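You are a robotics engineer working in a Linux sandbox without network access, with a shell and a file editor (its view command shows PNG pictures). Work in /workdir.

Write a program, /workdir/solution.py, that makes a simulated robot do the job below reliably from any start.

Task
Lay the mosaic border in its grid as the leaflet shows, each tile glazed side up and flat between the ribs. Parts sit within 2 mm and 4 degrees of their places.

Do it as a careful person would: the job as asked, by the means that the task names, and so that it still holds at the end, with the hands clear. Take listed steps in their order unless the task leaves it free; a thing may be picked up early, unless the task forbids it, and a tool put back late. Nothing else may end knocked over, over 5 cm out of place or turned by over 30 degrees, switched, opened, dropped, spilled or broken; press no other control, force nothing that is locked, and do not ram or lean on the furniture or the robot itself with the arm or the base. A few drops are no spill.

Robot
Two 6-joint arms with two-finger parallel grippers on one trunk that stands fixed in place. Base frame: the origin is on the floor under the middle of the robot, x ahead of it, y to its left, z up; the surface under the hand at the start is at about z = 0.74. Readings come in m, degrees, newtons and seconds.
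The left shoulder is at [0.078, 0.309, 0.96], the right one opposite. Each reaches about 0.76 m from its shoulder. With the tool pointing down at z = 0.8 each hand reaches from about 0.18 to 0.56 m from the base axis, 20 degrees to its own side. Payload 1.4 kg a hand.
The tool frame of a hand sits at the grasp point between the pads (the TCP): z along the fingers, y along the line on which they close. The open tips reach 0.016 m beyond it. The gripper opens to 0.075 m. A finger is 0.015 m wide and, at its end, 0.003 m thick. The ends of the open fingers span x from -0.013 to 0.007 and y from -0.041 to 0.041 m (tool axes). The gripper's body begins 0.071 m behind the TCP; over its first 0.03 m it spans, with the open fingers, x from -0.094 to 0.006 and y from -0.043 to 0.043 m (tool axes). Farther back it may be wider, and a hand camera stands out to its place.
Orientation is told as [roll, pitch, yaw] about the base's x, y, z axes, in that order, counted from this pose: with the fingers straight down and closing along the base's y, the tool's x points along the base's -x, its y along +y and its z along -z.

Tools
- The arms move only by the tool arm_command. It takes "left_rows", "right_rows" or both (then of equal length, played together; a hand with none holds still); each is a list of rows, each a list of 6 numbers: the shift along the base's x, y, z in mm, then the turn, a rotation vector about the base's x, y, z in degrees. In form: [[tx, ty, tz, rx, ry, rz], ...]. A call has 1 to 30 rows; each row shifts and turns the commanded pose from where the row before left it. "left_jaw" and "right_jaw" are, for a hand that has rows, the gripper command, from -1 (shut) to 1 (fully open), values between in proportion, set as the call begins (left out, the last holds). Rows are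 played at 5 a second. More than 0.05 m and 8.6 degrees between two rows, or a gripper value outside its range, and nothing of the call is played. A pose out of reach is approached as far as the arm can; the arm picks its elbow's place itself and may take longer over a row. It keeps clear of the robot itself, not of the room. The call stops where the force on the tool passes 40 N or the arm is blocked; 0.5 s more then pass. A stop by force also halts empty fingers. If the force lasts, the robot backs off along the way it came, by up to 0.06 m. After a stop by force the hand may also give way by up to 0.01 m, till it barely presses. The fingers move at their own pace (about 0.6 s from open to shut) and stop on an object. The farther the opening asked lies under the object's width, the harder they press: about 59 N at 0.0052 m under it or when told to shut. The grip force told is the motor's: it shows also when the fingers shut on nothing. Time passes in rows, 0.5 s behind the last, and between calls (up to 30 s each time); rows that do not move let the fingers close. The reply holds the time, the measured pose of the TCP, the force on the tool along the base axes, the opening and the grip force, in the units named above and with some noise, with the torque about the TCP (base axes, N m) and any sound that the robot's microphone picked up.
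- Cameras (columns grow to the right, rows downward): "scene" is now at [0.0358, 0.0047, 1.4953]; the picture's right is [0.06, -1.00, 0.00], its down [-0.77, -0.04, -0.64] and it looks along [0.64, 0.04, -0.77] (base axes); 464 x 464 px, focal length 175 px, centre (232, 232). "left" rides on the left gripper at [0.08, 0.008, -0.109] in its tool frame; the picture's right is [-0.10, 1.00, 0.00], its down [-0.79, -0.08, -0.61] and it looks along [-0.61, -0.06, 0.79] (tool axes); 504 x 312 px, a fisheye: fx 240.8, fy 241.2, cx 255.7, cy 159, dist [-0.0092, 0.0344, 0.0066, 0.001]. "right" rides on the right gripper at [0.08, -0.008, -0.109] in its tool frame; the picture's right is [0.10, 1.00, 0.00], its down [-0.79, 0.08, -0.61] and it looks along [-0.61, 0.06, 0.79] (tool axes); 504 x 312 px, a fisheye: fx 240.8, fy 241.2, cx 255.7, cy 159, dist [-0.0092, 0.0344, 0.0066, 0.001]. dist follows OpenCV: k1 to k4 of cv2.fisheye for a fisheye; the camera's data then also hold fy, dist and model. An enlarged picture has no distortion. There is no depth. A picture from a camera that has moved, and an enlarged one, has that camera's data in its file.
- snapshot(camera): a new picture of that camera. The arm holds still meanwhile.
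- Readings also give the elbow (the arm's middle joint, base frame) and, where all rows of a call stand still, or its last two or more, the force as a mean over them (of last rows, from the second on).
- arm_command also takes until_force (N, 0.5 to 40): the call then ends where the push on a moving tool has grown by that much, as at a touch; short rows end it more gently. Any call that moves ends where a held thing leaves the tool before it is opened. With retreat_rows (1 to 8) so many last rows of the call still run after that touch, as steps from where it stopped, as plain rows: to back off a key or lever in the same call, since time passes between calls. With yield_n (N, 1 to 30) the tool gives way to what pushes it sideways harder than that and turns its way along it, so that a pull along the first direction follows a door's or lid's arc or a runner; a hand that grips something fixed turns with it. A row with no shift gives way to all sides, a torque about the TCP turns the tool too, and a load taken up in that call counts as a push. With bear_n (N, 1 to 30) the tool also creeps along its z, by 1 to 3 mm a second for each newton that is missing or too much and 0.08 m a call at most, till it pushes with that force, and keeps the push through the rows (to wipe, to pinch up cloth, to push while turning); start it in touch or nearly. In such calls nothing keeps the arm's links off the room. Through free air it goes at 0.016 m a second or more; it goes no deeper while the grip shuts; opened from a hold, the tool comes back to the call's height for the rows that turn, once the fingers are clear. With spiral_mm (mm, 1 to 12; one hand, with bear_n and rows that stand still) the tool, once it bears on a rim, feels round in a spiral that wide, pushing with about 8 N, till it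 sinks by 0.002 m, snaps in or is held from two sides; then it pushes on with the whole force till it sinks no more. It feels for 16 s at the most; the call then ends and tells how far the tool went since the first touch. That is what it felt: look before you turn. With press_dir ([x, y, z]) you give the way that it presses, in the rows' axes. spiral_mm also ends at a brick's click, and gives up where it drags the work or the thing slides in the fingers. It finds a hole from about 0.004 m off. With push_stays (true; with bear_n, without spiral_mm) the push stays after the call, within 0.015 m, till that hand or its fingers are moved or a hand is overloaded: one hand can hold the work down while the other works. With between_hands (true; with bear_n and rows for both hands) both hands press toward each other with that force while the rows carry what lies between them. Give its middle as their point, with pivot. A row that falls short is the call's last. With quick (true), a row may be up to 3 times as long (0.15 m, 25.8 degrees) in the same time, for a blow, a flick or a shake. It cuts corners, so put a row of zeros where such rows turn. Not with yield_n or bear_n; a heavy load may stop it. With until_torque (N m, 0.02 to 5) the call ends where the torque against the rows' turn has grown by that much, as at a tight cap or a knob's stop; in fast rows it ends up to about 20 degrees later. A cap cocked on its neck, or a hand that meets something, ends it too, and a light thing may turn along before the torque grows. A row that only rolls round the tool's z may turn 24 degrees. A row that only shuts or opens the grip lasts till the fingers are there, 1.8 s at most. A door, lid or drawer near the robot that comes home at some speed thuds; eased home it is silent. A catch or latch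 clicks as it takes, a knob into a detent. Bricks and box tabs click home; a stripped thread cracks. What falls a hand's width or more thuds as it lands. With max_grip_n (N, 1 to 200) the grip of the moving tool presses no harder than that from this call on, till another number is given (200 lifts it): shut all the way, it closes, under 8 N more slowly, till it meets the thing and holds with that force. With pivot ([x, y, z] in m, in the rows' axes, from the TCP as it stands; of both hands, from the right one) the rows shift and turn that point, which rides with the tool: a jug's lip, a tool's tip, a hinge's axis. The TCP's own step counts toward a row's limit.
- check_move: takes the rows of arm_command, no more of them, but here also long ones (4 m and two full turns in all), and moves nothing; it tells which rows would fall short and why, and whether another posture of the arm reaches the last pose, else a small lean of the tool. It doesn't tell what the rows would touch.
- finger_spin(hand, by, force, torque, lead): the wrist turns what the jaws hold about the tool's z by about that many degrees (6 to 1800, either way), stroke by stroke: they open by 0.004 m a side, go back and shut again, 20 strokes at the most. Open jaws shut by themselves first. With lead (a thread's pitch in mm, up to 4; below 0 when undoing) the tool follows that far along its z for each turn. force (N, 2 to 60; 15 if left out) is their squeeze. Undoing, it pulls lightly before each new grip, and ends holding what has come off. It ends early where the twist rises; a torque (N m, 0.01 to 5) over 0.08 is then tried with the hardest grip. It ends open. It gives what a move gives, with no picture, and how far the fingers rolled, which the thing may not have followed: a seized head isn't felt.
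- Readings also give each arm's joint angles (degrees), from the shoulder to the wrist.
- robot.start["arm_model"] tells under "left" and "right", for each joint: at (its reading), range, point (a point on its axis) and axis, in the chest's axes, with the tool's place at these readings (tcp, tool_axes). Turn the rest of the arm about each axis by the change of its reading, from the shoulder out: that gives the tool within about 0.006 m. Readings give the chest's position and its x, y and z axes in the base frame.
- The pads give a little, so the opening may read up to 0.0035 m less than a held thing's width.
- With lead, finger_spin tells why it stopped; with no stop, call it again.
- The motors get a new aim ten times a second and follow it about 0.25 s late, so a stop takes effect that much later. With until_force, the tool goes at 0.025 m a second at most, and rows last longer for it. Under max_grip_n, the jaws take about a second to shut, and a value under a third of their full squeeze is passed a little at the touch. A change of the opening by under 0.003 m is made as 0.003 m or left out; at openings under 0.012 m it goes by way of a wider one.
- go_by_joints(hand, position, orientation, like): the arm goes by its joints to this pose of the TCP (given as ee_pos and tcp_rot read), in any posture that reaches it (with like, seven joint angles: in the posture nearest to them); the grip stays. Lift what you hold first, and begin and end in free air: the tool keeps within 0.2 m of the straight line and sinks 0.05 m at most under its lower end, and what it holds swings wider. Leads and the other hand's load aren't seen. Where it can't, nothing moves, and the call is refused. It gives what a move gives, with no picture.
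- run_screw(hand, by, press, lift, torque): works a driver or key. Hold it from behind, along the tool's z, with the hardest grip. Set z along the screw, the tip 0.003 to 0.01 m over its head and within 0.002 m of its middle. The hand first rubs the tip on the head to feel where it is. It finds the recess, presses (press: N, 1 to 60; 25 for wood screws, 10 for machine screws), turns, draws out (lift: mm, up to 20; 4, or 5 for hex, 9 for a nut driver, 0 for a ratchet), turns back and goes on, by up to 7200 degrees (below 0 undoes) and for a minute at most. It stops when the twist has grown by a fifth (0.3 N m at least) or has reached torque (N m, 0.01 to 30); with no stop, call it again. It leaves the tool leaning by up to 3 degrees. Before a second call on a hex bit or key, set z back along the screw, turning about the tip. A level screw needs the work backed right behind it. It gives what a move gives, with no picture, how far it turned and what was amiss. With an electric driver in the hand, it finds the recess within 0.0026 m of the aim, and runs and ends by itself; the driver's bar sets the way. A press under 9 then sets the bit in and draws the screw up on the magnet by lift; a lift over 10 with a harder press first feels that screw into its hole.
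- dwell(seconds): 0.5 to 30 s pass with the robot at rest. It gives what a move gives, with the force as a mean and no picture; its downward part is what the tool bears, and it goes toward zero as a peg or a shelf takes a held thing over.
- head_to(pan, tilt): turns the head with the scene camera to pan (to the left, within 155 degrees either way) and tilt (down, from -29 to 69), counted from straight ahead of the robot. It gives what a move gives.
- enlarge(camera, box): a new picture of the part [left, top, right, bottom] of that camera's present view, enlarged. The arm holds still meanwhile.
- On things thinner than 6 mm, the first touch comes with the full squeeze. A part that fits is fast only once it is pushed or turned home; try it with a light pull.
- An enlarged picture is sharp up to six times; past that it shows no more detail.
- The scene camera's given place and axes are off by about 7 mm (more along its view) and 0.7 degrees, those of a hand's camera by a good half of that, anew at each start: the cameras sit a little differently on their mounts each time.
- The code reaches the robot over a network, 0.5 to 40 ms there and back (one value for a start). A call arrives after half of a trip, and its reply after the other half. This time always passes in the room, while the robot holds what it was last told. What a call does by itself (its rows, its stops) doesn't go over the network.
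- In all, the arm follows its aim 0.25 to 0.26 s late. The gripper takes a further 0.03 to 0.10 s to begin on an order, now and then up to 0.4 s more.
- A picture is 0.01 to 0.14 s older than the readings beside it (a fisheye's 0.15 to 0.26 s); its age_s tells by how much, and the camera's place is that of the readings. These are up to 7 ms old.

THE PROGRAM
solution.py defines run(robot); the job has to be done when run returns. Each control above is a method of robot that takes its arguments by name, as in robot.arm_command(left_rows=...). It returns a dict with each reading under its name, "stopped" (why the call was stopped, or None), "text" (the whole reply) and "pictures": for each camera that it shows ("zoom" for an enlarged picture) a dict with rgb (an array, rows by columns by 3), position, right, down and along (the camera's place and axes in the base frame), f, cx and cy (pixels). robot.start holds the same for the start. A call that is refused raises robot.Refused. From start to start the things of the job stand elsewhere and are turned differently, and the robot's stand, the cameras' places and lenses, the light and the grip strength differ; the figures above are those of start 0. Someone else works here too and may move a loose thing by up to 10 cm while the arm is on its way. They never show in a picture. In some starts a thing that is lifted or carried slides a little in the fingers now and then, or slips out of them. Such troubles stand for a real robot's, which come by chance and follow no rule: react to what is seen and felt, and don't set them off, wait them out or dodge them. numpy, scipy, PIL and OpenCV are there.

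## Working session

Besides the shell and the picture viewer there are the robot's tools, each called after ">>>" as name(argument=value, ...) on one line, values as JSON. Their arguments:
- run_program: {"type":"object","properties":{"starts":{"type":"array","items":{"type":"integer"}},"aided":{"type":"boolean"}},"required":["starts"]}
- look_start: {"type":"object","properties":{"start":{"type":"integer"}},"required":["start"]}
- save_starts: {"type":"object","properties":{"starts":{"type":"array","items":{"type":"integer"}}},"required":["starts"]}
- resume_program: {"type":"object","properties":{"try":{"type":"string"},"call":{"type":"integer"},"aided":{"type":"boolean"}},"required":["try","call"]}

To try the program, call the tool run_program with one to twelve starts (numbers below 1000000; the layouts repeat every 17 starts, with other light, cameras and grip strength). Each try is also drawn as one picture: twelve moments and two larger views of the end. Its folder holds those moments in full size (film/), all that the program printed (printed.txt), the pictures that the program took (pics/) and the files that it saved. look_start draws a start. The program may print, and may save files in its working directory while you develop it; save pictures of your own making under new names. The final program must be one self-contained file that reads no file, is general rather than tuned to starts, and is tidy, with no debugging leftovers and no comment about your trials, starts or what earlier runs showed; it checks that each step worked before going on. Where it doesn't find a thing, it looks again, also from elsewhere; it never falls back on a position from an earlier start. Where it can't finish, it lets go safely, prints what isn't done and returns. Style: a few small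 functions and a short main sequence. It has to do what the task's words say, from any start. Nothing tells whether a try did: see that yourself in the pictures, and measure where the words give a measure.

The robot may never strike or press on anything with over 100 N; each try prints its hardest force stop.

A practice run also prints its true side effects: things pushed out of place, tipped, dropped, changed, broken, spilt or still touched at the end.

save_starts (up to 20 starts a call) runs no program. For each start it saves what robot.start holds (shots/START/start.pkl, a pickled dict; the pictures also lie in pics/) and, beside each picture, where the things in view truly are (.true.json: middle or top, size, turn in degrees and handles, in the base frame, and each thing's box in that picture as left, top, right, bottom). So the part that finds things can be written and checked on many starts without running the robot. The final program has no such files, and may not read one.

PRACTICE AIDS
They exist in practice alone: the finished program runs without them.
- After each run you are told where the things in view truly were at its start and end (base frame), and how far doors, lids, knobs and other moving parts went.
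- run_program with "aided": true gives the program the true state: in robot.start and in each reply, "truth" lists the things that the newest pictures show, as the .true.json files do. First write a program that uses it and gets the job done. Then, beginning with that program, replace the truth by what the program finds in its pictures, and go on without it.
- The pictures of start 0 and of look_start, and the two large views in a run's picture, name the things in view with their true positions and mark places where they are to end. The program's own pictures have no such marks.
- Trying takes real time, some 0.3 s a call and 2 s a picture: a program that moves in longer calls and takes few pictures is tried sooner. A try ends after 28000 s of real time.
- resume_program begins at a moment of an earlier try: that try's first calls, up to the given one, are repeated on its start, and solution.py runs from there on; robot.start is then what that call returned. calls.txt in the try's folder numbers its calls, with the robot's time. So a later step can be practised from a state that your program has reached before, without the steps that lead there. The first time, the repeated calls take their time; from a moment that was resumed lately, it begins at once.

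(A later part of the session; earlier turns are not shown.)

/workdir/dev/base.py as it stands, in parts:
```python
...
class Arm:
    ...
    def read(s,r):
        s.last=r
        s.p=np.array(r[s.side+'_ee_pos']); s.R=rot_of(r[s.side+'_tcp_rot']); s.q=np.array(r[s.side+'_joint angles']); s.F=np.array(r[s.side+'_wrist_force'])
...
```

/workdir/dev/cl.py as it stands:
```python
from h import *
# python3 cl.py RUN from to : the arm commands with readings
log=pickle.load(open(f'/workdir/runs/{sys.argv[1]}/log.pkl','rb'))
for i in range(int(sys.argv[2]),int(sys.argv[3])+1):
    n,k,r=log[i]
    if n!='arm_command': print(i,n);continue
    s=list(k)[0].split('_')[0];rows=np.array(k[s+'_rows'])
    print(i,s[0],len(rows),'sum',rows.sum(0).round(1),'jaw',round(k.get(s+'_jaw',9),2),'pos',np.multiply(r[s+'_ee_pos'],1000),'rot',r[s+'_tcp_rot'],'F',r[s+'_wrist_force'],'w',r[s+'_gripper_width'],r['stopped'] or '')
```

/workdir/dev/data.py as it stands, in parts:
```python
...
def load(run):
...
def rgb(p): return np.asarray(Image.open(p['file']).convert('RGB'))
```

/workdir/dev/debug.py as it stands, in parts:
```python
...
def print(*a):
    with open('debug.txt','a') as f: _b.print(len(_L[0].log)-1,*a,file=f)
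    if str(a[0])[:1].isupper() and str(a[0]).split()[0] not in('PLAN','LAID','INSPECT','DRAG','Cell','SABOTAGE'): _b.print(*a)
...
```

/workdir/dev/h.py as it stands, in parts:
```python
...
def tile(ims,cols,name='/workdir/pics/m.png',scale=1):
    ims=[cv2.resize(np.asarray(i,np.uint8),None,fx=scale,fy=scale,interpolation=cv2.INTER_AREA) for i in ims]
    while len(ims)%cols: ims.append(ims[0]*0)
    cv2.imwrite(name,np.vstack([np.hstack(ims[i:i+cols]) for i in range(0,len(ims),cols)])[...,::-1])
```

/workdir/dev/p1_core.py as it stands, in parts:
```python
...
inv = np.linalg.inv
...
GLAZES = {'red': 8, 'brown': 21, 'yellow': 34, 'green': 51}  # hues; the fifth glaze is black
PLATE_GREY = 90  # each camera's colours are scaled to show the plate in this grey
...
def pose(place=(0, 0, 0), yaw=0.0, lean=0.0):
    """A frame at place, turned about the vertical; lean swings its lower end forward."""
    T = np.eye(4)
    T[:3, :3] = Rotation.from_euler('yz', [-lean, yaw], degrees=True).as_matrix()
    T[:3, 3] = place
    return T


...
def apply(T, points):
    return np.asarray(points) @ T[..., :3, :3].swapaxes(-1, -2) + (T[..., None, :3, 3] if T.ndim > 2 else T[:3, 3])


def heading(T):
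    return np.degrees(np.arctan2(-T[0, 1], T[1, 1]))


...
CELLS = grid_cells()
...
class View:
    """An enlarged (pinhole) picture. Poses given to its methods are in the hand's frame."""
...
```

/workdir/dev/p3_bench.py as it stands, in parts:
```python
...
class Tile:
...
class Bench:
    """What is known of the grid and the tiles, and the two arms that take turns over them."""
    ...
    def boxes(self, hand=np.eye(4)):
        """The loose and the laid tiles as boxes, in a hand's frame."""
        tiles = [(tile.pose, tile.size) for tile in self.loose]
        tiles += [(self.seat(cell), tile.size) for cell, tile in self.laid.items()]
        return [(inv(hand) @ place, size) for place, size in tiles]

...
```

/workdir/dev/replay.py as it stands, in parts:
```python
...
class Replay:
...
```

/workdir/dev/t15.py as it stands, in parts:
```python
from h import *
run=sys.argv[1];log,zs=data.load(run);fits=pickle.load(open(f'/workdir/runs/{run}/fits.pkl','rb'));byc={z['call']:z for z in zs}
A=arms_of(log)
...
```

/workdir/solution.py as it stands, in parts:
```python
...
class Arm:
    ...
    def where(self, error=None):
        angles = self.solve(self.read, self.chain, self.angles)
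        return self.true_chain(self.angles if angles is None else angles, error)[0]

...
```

View /workdir/pics/m.png

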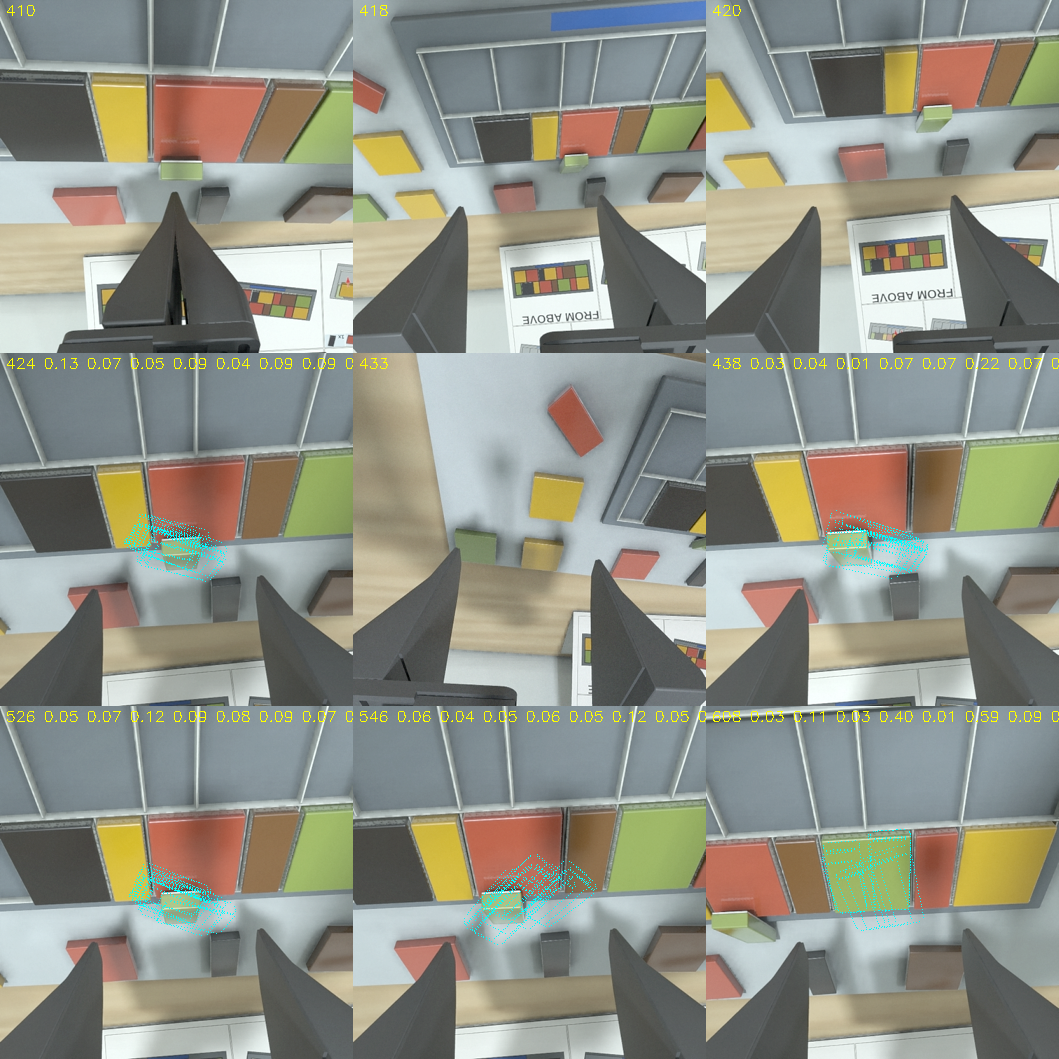

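```bash
cd /workdir/dev; cat replay.py h.py data.py mk.sh; sed -n 305,335p p1_core*; python3 - <<'E'
import pickle
log=pickle.load(open('/workdir/runs/022_start4/log.pkl','rb'))
for q in log[424][2]['truth']: print(q)
E
```

```text
"""replay a run's own solution on its log, recording the views given to tile_guesses"""
import sys,os,pickle,numpy as np,cv2
cv2.setNumThreads(1)
sys.path.insert(0,'/workdir/dev');import data
class Done(BaseException): pass
class Replay:
    class Refused(Exception): pass
    def __init__(s,run,upto=10**9):
        s.log,zs=data.load(run);s.z={z['call']:z for z in zs};s.i=0;s.upto=upto
        s.start=dict(s.log[0][2]); s.start['pictures']={c:dict(p,rgb=np.zeros((312,504,3))) for c,p in s.start['pictures'].items()}
    def __getattr__(s,n):
        def g(**k):
            s.i+=1
            if s.i>=min(len(s.log),s.upto): raise Done
            name,kw,r=s.log[s.i]
            assert name==n,(s.i,name,n)
            r=dict(r)
            if n=='enlarge': r['pictures']={'zoom':dict(s.z[s.i]['pic'],rgb=data.rgb(s.z[s.i]['pic']))}
            return r
        return g
if __name__=='__main__':
    for run in sys.argv[1:]:
        os.makedirs('/tmp/rp'+run,exist_ok=True);os.chdir('/tmp/rp'+run)
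        lines=[l for l in open(f'/workdir/runs/{run}/debug.txt') if ' scan ' in l]
        upto=int(os.environ.get("UPTO",int(lines[-1].split()[0])+1))
        ns={};exec(open(f'/workdir/runs/{run}/solution.py').read(),ns)
        R=Replay(run,upto);rec=[];tg=ns['tile_guesses']
        def spy(view,plane,step=2):
            f=sys._getframe(1);b=f.f_locals['self']
            tr=next((l[2]['truth'] for l in R.log[R.i::-1] if l[2].get('truth')),None)
            rec.append(dict(call=R.i,view={k:v for k,v in view.__dict__.items() if k!='tone'},plane=plane,hand=f.f_locals['hand'],grid=b.grid,truth=R.log[R.i][2].get('truth'),start=R.log[0][2]['truth'],laid=len(b.laid)))
            return tg(view,plane,step)
        ns['tile_guesses']=spy
        try: ns['_run'].__call__(ns['_L'].append(ns['Logged'](R)) or ns['_L'][0])
        except Done: pass
        pickle.dump(rec,open(f'/tmp/scans_{run}.pkl','wb'));print(run,len(rec),upto,flush=True)
import sys,pickle,numpy as np,cv2,json
sys.path.insert(0,'/workdir/dev')
import data
exec(open('/workdir/dev/p1_core.py').read())
np.set_printoptions(precision=2,suppress=True,linewidth=200)
class Fake:
    def __init__(s,log):
        s.start=dict(log[0][2]); s.start['pictures']={c:dict(p,rgb=np.zeros((312,504,3))) for c,p in s.start['pictures'].items()}
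def arms_of(log):
    r=Fake(log); return {s:Arm(r,s) for s in('left','right')}
def view_of(arm,z):
    arm.note(z['read']); p=dict(z['pic'],rgb=data.rgb(z['pic']))
    fingers = [(hull + (0, arm.opening / 2, 0)) * (1, side, 1) for hull in (FINGER, KNUCKLE) for side in (-1, 1)]
    return View(p,arm.mount,fingers+[BODY])
def tile(ims,cols,name='/workdir/pics/m.png',scale=1):
    ims=[cv2.resize(np.asarray(i,np.uint8),None,fx=scale,fy=scale,interpolation=cv2.INTER_AREA) for i in ims]
    while len(ims)%cols: ims.append(ims[0]*0)
    cv2.imwrite(name,np.vstack([np.hstack(ims[i:i+cols]) for i in range(0,len(ims),cols)])[...,::-1])
import pickle,glob,json,numpy as np,cv2
from PIL import Image
def load(run):
    log=pickle.load(open(f'/workdir/runs/{run}/log.pkl','rb'))
    zf=sorted(glob.glob(f'/workdir/runs/{run}/pics/*_zoom.png'),key=lambda f:int(f.split('/')[-1].split('_')[0]))
    out=[];last=log[0][2];k=0
    for i,(n,kw,r) in enumerate(log):
        if 'left_ee_pos' in r: last=r
        if n=='enlarge' and 'pictures' in r:
            p=dict(r['pictures']['zoom']); p['file']=zf[k]; k+=1
            out.append(dict(pic=p,side=kw['camera'],read=last,call=i,reply=r))
    return log,out
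def rgb(p): return np.asarray(Image.open(p['file']).convert('RGB'))
cd /workdir/dev && cat p1_core.py p2_find.py p3_bench.py p4_plan.py p5_act.py debug.py $1 logger.py > ../solution.py && python3 -c "import ast;ast.parse(open('/workdir/solution.py').read())"
        offset = steps[k] + 0.25 * np.clip((before - after) / np.minimum(before - 2 * top + after, -1e-6), -1, 1)
        return offset, np.clip(top / 0.25 - 0.5, 0, 1) * (top >= np.maximum(before, after))

    def fit(self, T, model, prior, spread, screens=(), reaches=(2, 1.2, 0.8, 0.5)):
        """Refine T on the edges, held toward prior by spread. Returns it, the share of edges met, and its covariance."""
        stiffness, share = np.diag(np.asarray(spread, float) ** -2), 0.0
        information = stiffness
        for reach in reaches:
            rows, spot, normal = self.edges(T, model, screens)
            if len(rows) < 12:
                return T, 0.0, inv(stiffness)
            reach = max(2, round(reach * self.scale(T, rows[:, :3])))
            offset, clarity = self.find_edges(rows, spot, normal, reach)
            found = spot + normal * offset[:, None]
            for soft in (0.6 * reach, 0.4 * reach, 0.3 * reach):
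                nudged = T @ twist(np.r_[np.zeros((1, 6)), np.eye(6) * 0.01])
                miss = ((self.pixels(nudged, rows[:, :3]) - found) * normal).sum(2)
                slope, miss = (miss[1:] - miss[0]) * 100, miss[0]
                weight = 0.5 * rows[:, 9] * clarity / (1 + (miss / max(soft, 0.8)) ** 2) ** 2
                information = (slope * weight) @ slope.T + stiffness
                T = T @ twist(-np.linalg.solve(information, slope @ (weight * miss) + stiffness @ untwist(inv(prior) @ T)))
            share = np.average(clarity * (abs(miss) < 1.3), weights=rows[:, 9])
        return T, share, inv(information)

    def locate(self, model, prior, spread, screens=(), guesses=()):
        """The best pose within spread of prior, and the share of its edges that are met."""
        starts = (prior, self.search(prior, model, spread, screens), *guesses)
        return max((self.fit(start, model, prior, spread, screens)[:2] for start in starts), key=lambda fit: fit[1])


# ---------------------------------------------------------------- arms
{'name': 'mosaic grid', 'centre': [0.464, 0.124, 0.756], 'size': [0.332, 0.13, 0.015], 'yaw': -92.0, 'tilt': 0, 'foot_top_z': [0.749, 0.763]}
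{'name': 'square mosaic tile', 'centre': [0.501, -0.099, 0.754], 'size': [0.048, 0.048, 0.01], 'yaw': -91.0, 'tilt': 0, 'foot_top_z': [0.749, 0.759]}
{'name': 'narrow mosaic tile', 'centre': [0.496, 0.212, 0.764], 'size': [0.022, 0.048, 0.01], 'yaw': -91.0, 'tilt': 0, 'foot_top_z': [0.759, 0.769]}
{'name': 'square mosaic tile', 'centre': [0.582, -0.184, 0.754], 'size': [0.048, 0.048, 0.01], 'yaw': -92.0, 'tilt': 0, 'foot_top_z': [0.749, 0.759]}
{'name': 'narrow mosaic tile', 'centre': [0.492, 0.136, 0.764], 'size': [0.022, 0.048, 0.01], 'yaw': -92.0, 'tilt': 0, 'foot_top_z': [0.759, 0.769]}
{'name': 'square mosaic tile', 'centre': [0.587, 0.02, 0.754], 'size': [0.048, 0.048, 0.01], 'yaw': -89.0, 'tilt': 0, 'foot_top_z': [0.749, 0.759]}
{'name': 'narrow mosaic tile', 'centre': [0.491, 0.059, 0.764], 'size': [0.022, 0.048, 0.01], 'yaw': -92.0, 'tilt': 0, 'foot_top_z': [0.759, 0.769]}
{'name': 'square mosaic tile', 'centre': [0.489, 0.022, 0.764], 'size': [0.048, 0.048, 0.01], 'yaw': -92.0, 'tilt': 0, 'foot_top_z': [0.759, 0.769]}
{'name': 'narrow mosaic tile', 'centre': [0.526, 0.087, 0.767], 'size': [0.022, 0.048, 0.01], 'yaw': 88.0, 'tilt': 36, 'foot_top_z': [0.749, 0.785]}
{'name': 'square mosaic tile', 'centre': [0.494, 0.174, 0.764], 'size': [0.048, 0.048, 0.01], 'yaw': -92.0, 'tilt': 0, 'foot_top_z': [0.759, 0.769]}
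{'name': 'square mosaic tile', 'centre': [0.594, 0.22, 0.754], 'size': [0.048, 0.048, 0.01], 'yaw': -95.0, 'tilt': 0, 'foot_top_z': [0.749, 0.759]}
{'name': 'narrow mosaic tile', 'centre': [0.43, -0.094, 0.754], 'size': [0.022, 0.048, 0.01], 'yaw': -44.0, 'tilt': 0, 'foot_top_z': [0.749, 0.759]}
{'name': 'square mosaic tile', 'centre': [0.496, 0.25, 0.764], 'size': [0.048, 0.048, 0.01], 'yaw': 178.0, 'tilt': 0, 'foot_top_z': [0.759, 0.769]}
{'name': 'narrow mosaic tile', 'centre': [0.591, 0.12, 0.754], 'size': [0.022, 0.048, 0.01], 'yaw': -89.0, 'tilt': 0, 'foot_top_z': [0.749, 0.759]}
{'name': 'square mosaic tile', 'centre': [0.491, 0.097, 0.764], 'size': [0.048, 0.048, 0.01], 'yaw': 178.0, 'tilt': 0, 'foot_top_z': [0.759, 0.769]}
{'name': 'square mosaic tile', 'centre': [0.585, -0.102, 0.754], 'size': [0.048, 0.048, 0.01], 'yaw': -91.0, 'tilt': 0, 'foot_top_z': [0.749, 0.759]}
```

```bash
cd /workdir/dev; cat > rec.py <<'E'
"""fast replay (fits from the log): record the bench's state at each view of a search or inspection"""
from replay import *
import copy
for run in sys.argv[1:]:
    os.makedirs('/tmp/rp'+run,exist_ok=True);os.chdir('/tmp/rp'+run)
    ns={};exec(open(f'/workdir/runs/{run}/solution.py').read(),ns)
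    fits=iter(pickle.load(open(f'/workdir/runs/{run}/fits.pkl','rb')))
    def fit(self,*a,**k):
        f=next(fits);assert f['call']==R.i,(f['call'],R.i);return f['T'],f['share'],np.eye(6)
    ns['View'].fit=fit;ns['View'].search=lambda s,T,*a,**k:T
    R=Replay(run);rec=[];la=ns['Bench'].look_at
    def look_at(b,spot,*a,**k):
        arm,view=la(b,spot,*a,**k);who=sys._getframe(1).f_code.co_name
        if arm and who in('scan','inspect','review'):
            rec.append(dict(run=run,call=R.i,who=who,by=sys._getframe(2).f_code.co_name,spot=spot,hand=arm.where(),file=R.z[R.i]['pic']['file'],gains=arm.gains,side=arm.side,
              view={k:v for k,v in view.__dict__.items() if k not in('tone','rgb')},grid=b.grid,mat=b.mat,
              loose=[(t.kind,t.pose) for t in b.loose],laid={c:t.kind for c,t in b.laid.items()},truth=R.log[R.i][2].get('truth')))
        return arm,view
    ns['Bench'].look_at=look_at
    try: ns['_run'].__call__(ns['_L'].append(ns['Logged'](R)) or ns['_L'][0])
    except Done: pass
    except Exception as e: print('ERR',repr(e))
    pickle.dump(rec,open(f'/tmp/rec_{run}.pkl','wb'));print(run,len(rec),R.i,flush=True)
E
ls ../runs; export OMP_NUM_THREADS=1 OPENBLAS_NUM_THREADS=1; (timeout 550 python3 rec.py 022_start4 021_start5 018_start16 > /tmp/r1.txt 2>&1 &  timeout 550 python3 rec.py 022_start7 $(ls ../runs | grep -E '^019') > /tmp/r2.txt 2>&1; wait); cat /tmp/r1.txt /tmp/r2.txt
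```

```text
002_start1
003_start0
004_start0
005_start1
005_start4
006_start0
006_start6
007_start0
008_start0
008_start6
009_start0
009_start6
010_start0
011_start0
011_start6
012_start0
012_start6
013_start2
013_start3
013_start5
013_start7
013_start8
013_start9
016_start2
016_start6
017_start1
017_start11
017_start14
017_start16
017_start4
017_start6
018_start16
019_start10
019_start3
020_start2
020_start9
021_start5
022_start4
022_start7
```

```bash
cd /workdir/dev; ls -la /tmp/rec_* /tmp/r1.txt /tmp/r2.txt; ps aux | grep rec.py | head; tail -2 /tmp/rp022_start4/debug.txt /tmp/rp022_start7/debug.txt | cut -c1-200
```

```text
-rw-r--r-- 1 agent agent 0 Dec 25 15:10 /tmp/r1.txt
-rw-r--r-- 1 agent agent 0 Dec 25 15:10 /tmp/r2.txt
agent     5342  0.0  0.0   4320  2620 ?        S    15:20   0:00 grep rec.py
ls: cannot access '/tmp/rec_*': No such file or directory
tail: option used in invalid context -- 2
```

```bash
cd /workdir/dev; for r in 022_start4 022_start7; do tail -n 2 /tmp/rp$r/debug.txt | cut -c1-200; wc -l /tmp/rp$r/debug.txt; done; free -m; nproc
```

```text
1407    glimpse ('narrow', 'yellow') [ 497.58 -111.46   21.34] 0.32 False
1409    glimpse ('square', 'yellow') [495.51 -91.35  -2.66] 1.17 True
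1549 /tmp/rp022_start4/debug.txt
1400    glimpse ('narrow', 'brown') [592.6   57.6   84.38] 0.73 False
1400    glimpse ('narrow', 'red') [541.47  48.56  54.38] 0.32 False
1577 /tmp/rp022_start7/debug.txt
               total        used        free      shared  buff/cache   available
Mem:            3984         355        3316          13         549        3629
Swap:              0           0           0
2
```

```bash
cd /workdir/dev; export OMP_NUM_THREADS=1 OPENBLAS_NUM_THREADS=1; nohup python3 rec.py 022_start4 021_start5 018_start16 > /tmp/r1.txt 2>&1 &
cd /workdir/dev; export OMP_NUM_THREADS=1 OPENBLAS_NUM_THREADS=1; nohup python3 rec.py 022_start7 019_start10 019_start3 > /tmp/r2.txt 2>&1 &
cd /workdir/dev; python3 cl.py 022_start7 826 837 | cut -c1-190;  python3 cl.py 022_start4 1315 1328 | cut -c1-190; python3 - <<'E'
import pickle
log=pickle.load(open('/workdir/runs/022_start4/log.pkl','rb'))
for i in (631,1320,1489,1497): print(log[i][1],log[i][2]['text'][:600])
E
```

```text
826 r 4 sum [3. 0. 0. 0. 0. 0.] jaw 9 pos [501.9 -53.5 780.9] rot [-1.9, -8.7, 2.1] F [-4.5, -1.4, 18.5] w 0.0 
827 r 5 sum [3. 0. 0. 0. 0. 0.] jaw 9 pos [502.8 -53.2 781.2] rot [-1.7, -8.2, 2.1] F [-5.3, -1.6, 19.3] w 0.0 
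828 r 5 sum [3. 0. 0. 0. 0. 0.] jaw 9 pos [503.5 -53.1 781.3] rot [-1.6, -7.7, 2.1] F [-6.1, -0.9, 19.1] w 0.0 
829 r 5 sum [3. 0. 0. 0. 0. 0.] jaw 9 pos [504.7 -52.6 781.3] rot [-1.5, -7.3, 2.1] F [-4.1, 0.3, 19.2] w 0.0 
830 r 5 sum [3. 0. 0. 0. 0. 0.] jaw 9 pos [506.4 -51.7 781.9] rot [-1.3, -7.0, 2.1] F [-2.0, 1.0, 20.7] w 0.0 
831 r 5 sum [3. 0. 0. 0. 0. 0.] jaw 9 pos [508.8 -50.9 782.1] rot [-1.0, -7.0, 2.0] F [-3.4, 0.5, 19.8] w 0.0 
832 r 5 sum [3. 0. 0. 0. 0. 0.] jaw 9 pos [507.8 -53.2 773.9] rot [-1.6, -5.8, 2.1] F [-1.9, 0.8, 11.6] w 0.0 
833 r 3 sum [0. 0. 0. 0. 0. 0.] jaw 9 pos [519.1 -47.4 782.2] rot [-0.1, -8.7, 1.9] F [-3.6, 0.7, 22.1] w 0.0 
834 r 4 sum [0. 0. 0. 0. 0. 0.] jaw -0.79 pos [518.2 -45.9 782.3] rot [0.1, -8.4, 1.9] F [-3.7, 0.9, 19.0] w 0.0084 
835 r 6 sum [ 0.   0.  52.5  0.   0.   0. ] jaw 9 pos [525.2 -42.7 803.6] rot [1.2, -10.6, 1.8] F [-2.2, -0.3, 19.4] w 0.008 
836 r 3 sum [0. 0. 0. 0. 0. 0.] jaw 9 pos [538.8 -33.2 836.8] rot [4.1, -15.2, 1.2] F [-0.8, -1.3, 14.9] w 0.008 stopped in row 3 (right hand): the force on the tool passed its limit at 43 N
837 r 3 sum [0. 0. 0. 0. 0. 0.] jaw 9 pos [541.4 -32.2 841.6] rot [4.6, -15.9, 1.0] F [0.2, 0.6, 19.7] w 0.008 
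1315 l 5 sum [3. 0. 0. 0. 0. 0.] jaw 9 pos [509.4 163.7 785.9] rot [0.0, 3.8, 0.7] F [-0.7, -1.3, 9.1] w 0.0 
1316 l 5 sum [3. 0. 0. 0. 0. 0.] jaw 9 pos [517.  162.6 786. ] rot [-0.4, 2.7, 0.7] F [0.5, -0.7, 10.7] w 0.0 
1317 l 5 sum [3. 0. 0. 0. 0. 0.] jaw 9 pos [541.9 159.  782.1] rot [-1.2, -2.7, 0.8] F [-0.3, -0.1, 4.4] w 0.0 
1318 l 3 sum [0. 0. 0. 0. 0. 0.] jaw 9 pos [536.5 160.5 779.6] rot [-0.9, -1.3, 0.8] F [-0.1, 0.0, 0.7] w 0.0 
1319 l 4 sum [0. 0. 0. 0. 0. 0.] jaw -0.79 pos [534.5 161.7 775.8] rot [-0.5, -0.7, 0.8] F [1.2, -0.5, -1.4] w 0.008 
1320 l 5 sum [ 0.   0.  37.7  0.   0.   0. ] jaw 9 pos [529.6 163.5 794.8] rot [-0.4, -0.1, 0.9] F [0.8, -0.4, -0.5] w 0.008 
1321 l 3 sum [0. 0. 0. 0. 0. 0.] jaw 9 pos [533.  162.7 794.9] rot [-0.6, -0.8, 0.9] F [0.9, 0.5, -0.2] w 0.008 
1322 l 4 sum [0. 0. 0. 0. 0. 0.] jaw -0.57 pos [532.5 163.4 793.6] rot [-0.6, -0.7, 0.6] F [0.8, -0.5, -1.1] w 0.016 
1323 l 4 sum [ 0.   0.  26.1  0.   0.   0. ] jaw 9 pos [531.5 163.8 810.4] rot [-0.6, -1.1, 0.5] F [1.4, 0.3, -0.7] w 0.016 
1324 l 3 sum [0. 0. 0. 0. 0. 0.] jaw 9 pos [531.5 163.8 810.4] rot [-0.6, -1.1, 0.5] F [1.1, -0.4, -0.6] w 0.016 
1325 l 4 sum [0. 0. 0. 0. 0. 0.] jaw -0.36 pos [530.8 164.  811.4] rot [-0.6, -1.1, 0.6] F [1.3, 0.9, -0.4] w 0.0239 
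1326 l 2 sum [ 0.   0.  10.5  0.   0.   0. ] jaw 9 pos [531.6 163.6 822.3] rot [-0.8, -1.8, 0.6] F [0.0, 0.7, -0.3] w 0.0239 
1327 l 7 sum [-49.4  -0.4  78.9   0.4 -10.4  -0.5] jaw 9 pos [487.1 161.3 901.7] rot [-0.9, -13.6, -0.2] F [-1.8, 1.0, -0.3] w 0.0239 stopped in row 7 (left hand): the arm was blocked; the c
1328 l 3 sum [0. 0. 0. 0. 0. 0.] jaw 9 pos [484.  162.2 901.6] rot [-0.6, -12.9, -0.3] F [-2.4, 1.2, -0.5] w 0.0239 
{'left_rows': [[0.0, 0.0, 9.602338662531025, 0.0, 0.0, 0.0], [0.0, 0.0, 9.602338662531025, 0.0, 0.0, 0.0], [0.0, 0.0, 9.602338662531025, 0.0, 0.0, 0.0], [0.0, 0.0, 9.602338662531025, 0.0, 0.0, 0.0], [0.0, 0.0, 0.0, 0.0, 0.0, 0.0]]} clock: 1102.7
left_ee_pos: [0.5454, 0.1887, 0.8019]
left_tcp_rot: [-1.0, -2.6, 0.7]
left_wrist_force: [-0.5, -0.7, 0.4]
left_ft_torque: [-0.03, -0.01, -0.01]
left_gripper_width: 0.008
left_grip_force: 0.0
left_joint angles: [11.7, 80.0, 0.0, 15.2, 82.1, 89.6, 12.3]
left_elbow: [0.3339, 0.2431, 1.006]
left hand out of reach, approached as far as the arm can: row 3 (row 3: the arm can't take that pose from this posture; short by 0.01 m and 0.0 degrees)
right_ee_pos: [0.2701, -0.4377, 0.9175]
right_tcp_rot: [0.6, 3.4, 0.5]
right_wrist_force: [-0.3, -0.2, 0.0]
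right_ft_torque: [-0.02, 0.0, -0.01]

{'left_rows': [[0.0, 0.0, 9.423181171986755, 0.0, 0.0, 0.0], [0.0, 0.0, 9.423181171986755, 0.0, 0.0, 0.0], [0.0, 0.0, 9.423181171986755, 0.0, 0.0, 0.0], [0.0, 0.0, 9.423181171986755, 0.0, 0.0, 0.0], [0.0, 0.0, 0.0, 0.0, 0.0, 0.0]]} clock: 2428.4
left_ee_pos: [0.5296, 0.1635, 0.7948]
left_tcp_rot: [-0.4, -0.1, 0.9]
left_wrist_force: [0.8, -0.4, -0.5]
left_ft_torque: [0.01, -0.03, -0.01]
left_gripper_width: 0.008
left_grip_force: 0.2
left_joint angles: [14.7, 80.2, 0.0, 16.7, 82.9, 89.7, 15.6]
left_elbow: [0.3311, 0.229, 1.0049]
left hand out of reach, approached as far as the arm can: row 3 (row 3: the arm can't take that pose from this posture; short by 0.01 m and 0.0 degrees)
right_ee_pos: [0.2717, -0.4318, 0.9214]
right_tcp_rot: [1.1, 3.3, 0.7]
right_wrist_force: [0.0, -0.4, 0.0]
right_ft_torque: [0.0, -0.01, 0.0]
righ
{'left_rows': [[0.0, 0.0, 0.0, 0.0, 0.0, 0.0], [0.0, 0.0, 0.0, 0.0, 0.0, 0.0], [0.0, 0.0, 0.0, 0.0, 0.0, 0.0], [0.0, 0.0, 0.0, 0.0, 0.0, 0.0]], 'left_jaw': -0.7866666666666666} clock: 2746.1
left_ee_pos: [0.5178, 0.1911, 0.7868]
left_tcp_rot: [-0.3, 3.1, 0.5]
left_wrist_force: [-2.0, -0.2, 0.3]
left_mean force: [-0.37, 0.42, 1.6]
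left_ft_torque: [0.02, 0.02, 0.01]
left_gripper_width: 0.008
left_grip_force: 0.1
left_joint angles: [11.9, 74.0, 0.0, 31.6, 77.4, 89.0, 12.3]
left_elbow: [0.3281, 0.244, 1.0329]
left hand out of reach, approached as far as the arm can: row 1 (row 1: the arm can't take that pose from this posture; short by 0.0 m and 5.0 degrees)
right_ee_pos: [0.2718, -0.4326, 0.9194]
right_tcp_rot: [0.8, 3.3, 0.7]
right_wrist_force: [0.0, -0.2, 0.5]
right_m
{'left_rows': [[0.0, 0.0, 0.0, 0.0, 0.0, 0.0], [0.0, 0.0, 0.0, 0.0, 0.0, 0.0], [0.0, 0.0, 0.0, 0.0, 0.0, 0.0], [0.0, 0.0, 0.0, 0.0, 0.0, 0.0]], 'left_jaw': -0.14933333333333332} clock: 2755.7
left_ee_pos: [0.5465, 0.1859, 0.8315]
left_tcp_rot: [-2.4, -4.1, 0.7]
left_wrist_force: [1.1, 1.0, 10.9]
left_mean force: [2.71, 1.44, 17.14]
left_ft_torque: [-0.15, -0.03, 0.05]
left_gripper_width: 0.0318
left_grip_force: 0.1
left_joint angles: [11.6, 77.3, 0.0, 13.5, 84.6, 88.5, 12.3]
left_elbow: [0.332, 0.2438, 1.0182]
left hand out of reach, approached as far as the arm can: row 1 (row 1: the arm can't take that pose from this posture; short by 0.0 m and 6.0 degrees)
right_ee_pos: [0.2717, -0.4326, 0.9194]
right_tcp_rot: [0.8, 3.3, 0.7]
right_wrist_force: [0.5, -0.6, 0.0]
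rig
```

```bash
sleep 560; cat /tmp/r1.txt /tmp/r2.txt
```

```text
LEAFLET True
TILES 15 Counter()
Stopped: cell 8 could not be filled
While withdrawing: the left arm fell short
Not done: cells [8, 9, 10, 11, 12, 13, 14, 15], counted from the back left.
022_start4 425 1500
LEAFLET True
TILES 15 Counter()
Not done: cells [10, 11, 12, 13, 14, 15], counted from the back left.
021_start5 25 1031
LEAFLET True
TILES 15 Counter()
The border is laid.
018_start16 15 689
LEAFLET True
TILES 15 Counter()
Stopped: cell 6 could not be filled
Not done: cells [6, 7, 8, 9, 10, 11, 12, 13, 14, 15], counted from the back left.
022_start7 466 1635
```

```bash
cd /workdir/dev; cat /tmp/r2.txt | tail -n 4; cat > recs.py <<'E'
from h import *
import glob
for p in('p2_find','p3_bench','p4_plan'): exec(open(f'/workdir/dev/{p}.py').read())
DEBUG=0
KINDS=[(s,{'y':'yellow','r':'red','g':'green','b':'brown','k':'black'}[c]) for (s,_),c in zip(CELLS,'yrgbrykggbrykry')]
def recs(run): return pickle.load(open(f'/tmp/rec_{run}.pkl','rb'))
def view_rec(r):
    v=View.__new__(View);v.__dict__.update(r['view']);v.rgb=(data.rgb(r)*r['gains']).astype(np.float32);v.tone=np.sqrt(cv2.GaussianBlur(v.rgb,(0,0),0.8)+8);return v
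def bench_rec(r):
    b=Bench.__new__(Bench);b.grid,b.mat=r['grid'],r['mat'];b.loose=[Tile(*t) for t in r['loose']];b.laid={c:Tile(k,np.eye(4)) for c,k in r['laid'].items()};b.held=None;return b
def truths(r):
    """true tiles in my frame: shape, centre, yaw, tilt"""
    g=[q for q in r['truth'] if 'grid' in q['name']]
    if not g: return []
    G=pose(np.r_[np.multiply(g[0]['centre'][:2],1000),759],g[0]['yaw']%180-90)@pose((3.4,0,0));M=r['grid']@inv(G)
    return [(q['name'].split()[0],apply(M,np.multiply(q['centre'],1000)),q['yaw']+heading(M),q['tilt']) for q in r['truth'] if 'tile' in q['name']]
def unknown(r):
    b=bench_rec(r);known=[T[:3,3] for T,_ in b.boxes()]
    return [t for t in truths(r) if min(np.linalg.norm((t[1]-k)*(1,1,1.5)) for k in known)>13]
E
cat > t40.py <<'E'
from recs import *
ims=[]
def classes(rgb):
    r,g,b=np.moveaxis(rgb,-1,0);hue=np.degrees(np.arctan2(g-b,r-b))
    k=abs(hue[...,None]-list(GLAZES.values())).argmin(-1)
    return np.where(rgb.min(-1)>0.63*rgb.max(-1),np.where(g<0.75*PLATE_GREY,4,5),k)
pal=np.array([(255,0,0),(140,80,20),(255,255,0),(0,200,0),(0,0,0),(200,200,255)],np.uint8)
for run,calls in (('022_start4',(420,424,608)),('022_start7',(283,390,596)),('018_start16',(0,10000))):
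    R=recs(run)
    for c in calls:
        r=min(R,key=lambda r:abs(r['call']-c));v=view_rec(r);print(run,r['call'],r['who'],unknown(r))
        ims+=[(255*(v.rgb/255).clip(0,1)**0.7),pal[classes(cv2.GaussianBlur(v.rgb,(0,0),1))]]
tile(ims,4,scale=0.6)
E
python3 t40.py
```

```text
LEAFLET True
TILES 15 Counter()
The border is laid.
019_start10 14 710
022_start4 420 scan [('narrow', array([515.13,  97.13, 767.  ]), np.float64(87.33899897958746), 36)]
022_start4 424 inspect [('narrow', array([515.13,  97.13, 767.  ]), np.float64(87.33899897958746), 36)]
022_start4 608 inspect [('narrow', array([515.13,  97.13, 767.  ]), np.float64(87.33899897958746), 36)]
022_start7 284 scan [('square', array([542.05,  32.9 , 765.  ]), np.float64(175.37862205229055), 30)]
022_start7 390 inspect [('square', array([542.05,  32.9 , 765.  ]), np.float64(175.37862205229055), 30)]
022_start7 596 inspect [('square', array([542.05,  32.9 , 765.  ]), np.float64(175.37862205229055), 30)]Traceback (most recent call last):
  File "/workdir/dev/t40.py", line 11, in <module>
    r=min(R,key=lambda r:abs(r['call']-c));v=view_rec(r);print(run,r['call'],r['who'],unknown(r))
                                                                                      ~~~~~~~^^^
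  File "/workdir/dev/recs.py", line 19, in unknown
    return [t for t in truths(r) if min(np.linalg.norm((t[1]-k)*(1,1,1.5)) for k in known)>13]
                                    ~~~^^^^^^^^^^^^^^^^^^^^^^^^^^^^^^^^^^^^^^^^^^^^^^^^^^^
ValueError: min() iterable argument is empty
```

View /workdir/pics/m.png

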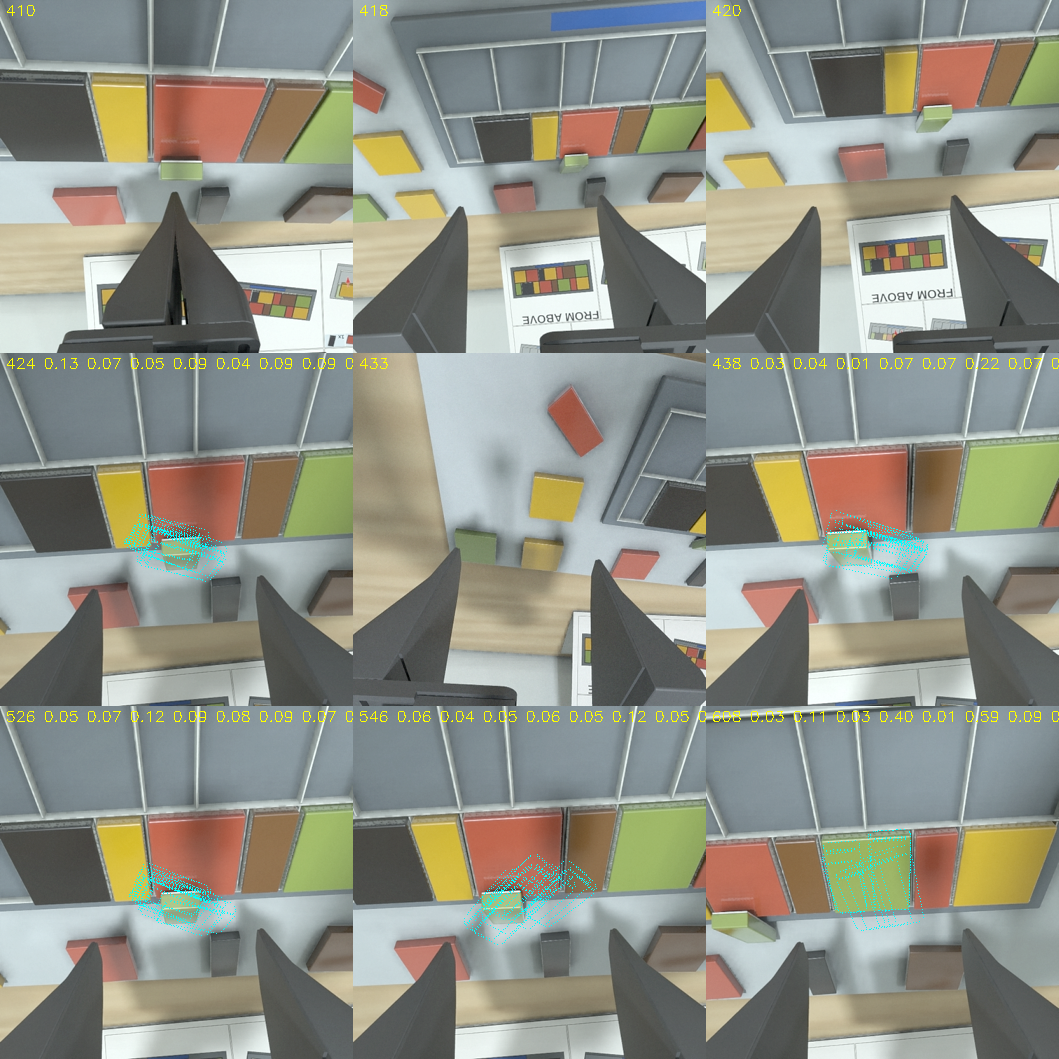

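```bash
cd /workdir/dev; sed -i 's/if min(np.linalg.norm((t\[1\]-k)\*(1,1,1.5)) for k in known)>13/if min([99]+[np.linalg.norm((t[1]-k)*(1,1,1.5)) for k in known])>13/' recs.py; sed -i 's/,unknown(r))/)/' t40.py; python3 t40.py
```

```text
022_start4 420 scan
022_start4 424 inspect
022_start4 608 inspect
022_start7 284 scan
022_start7 390 inspect
022_start7 596 inspect
018_start16 35 scan
018_start16 650 inspect
```

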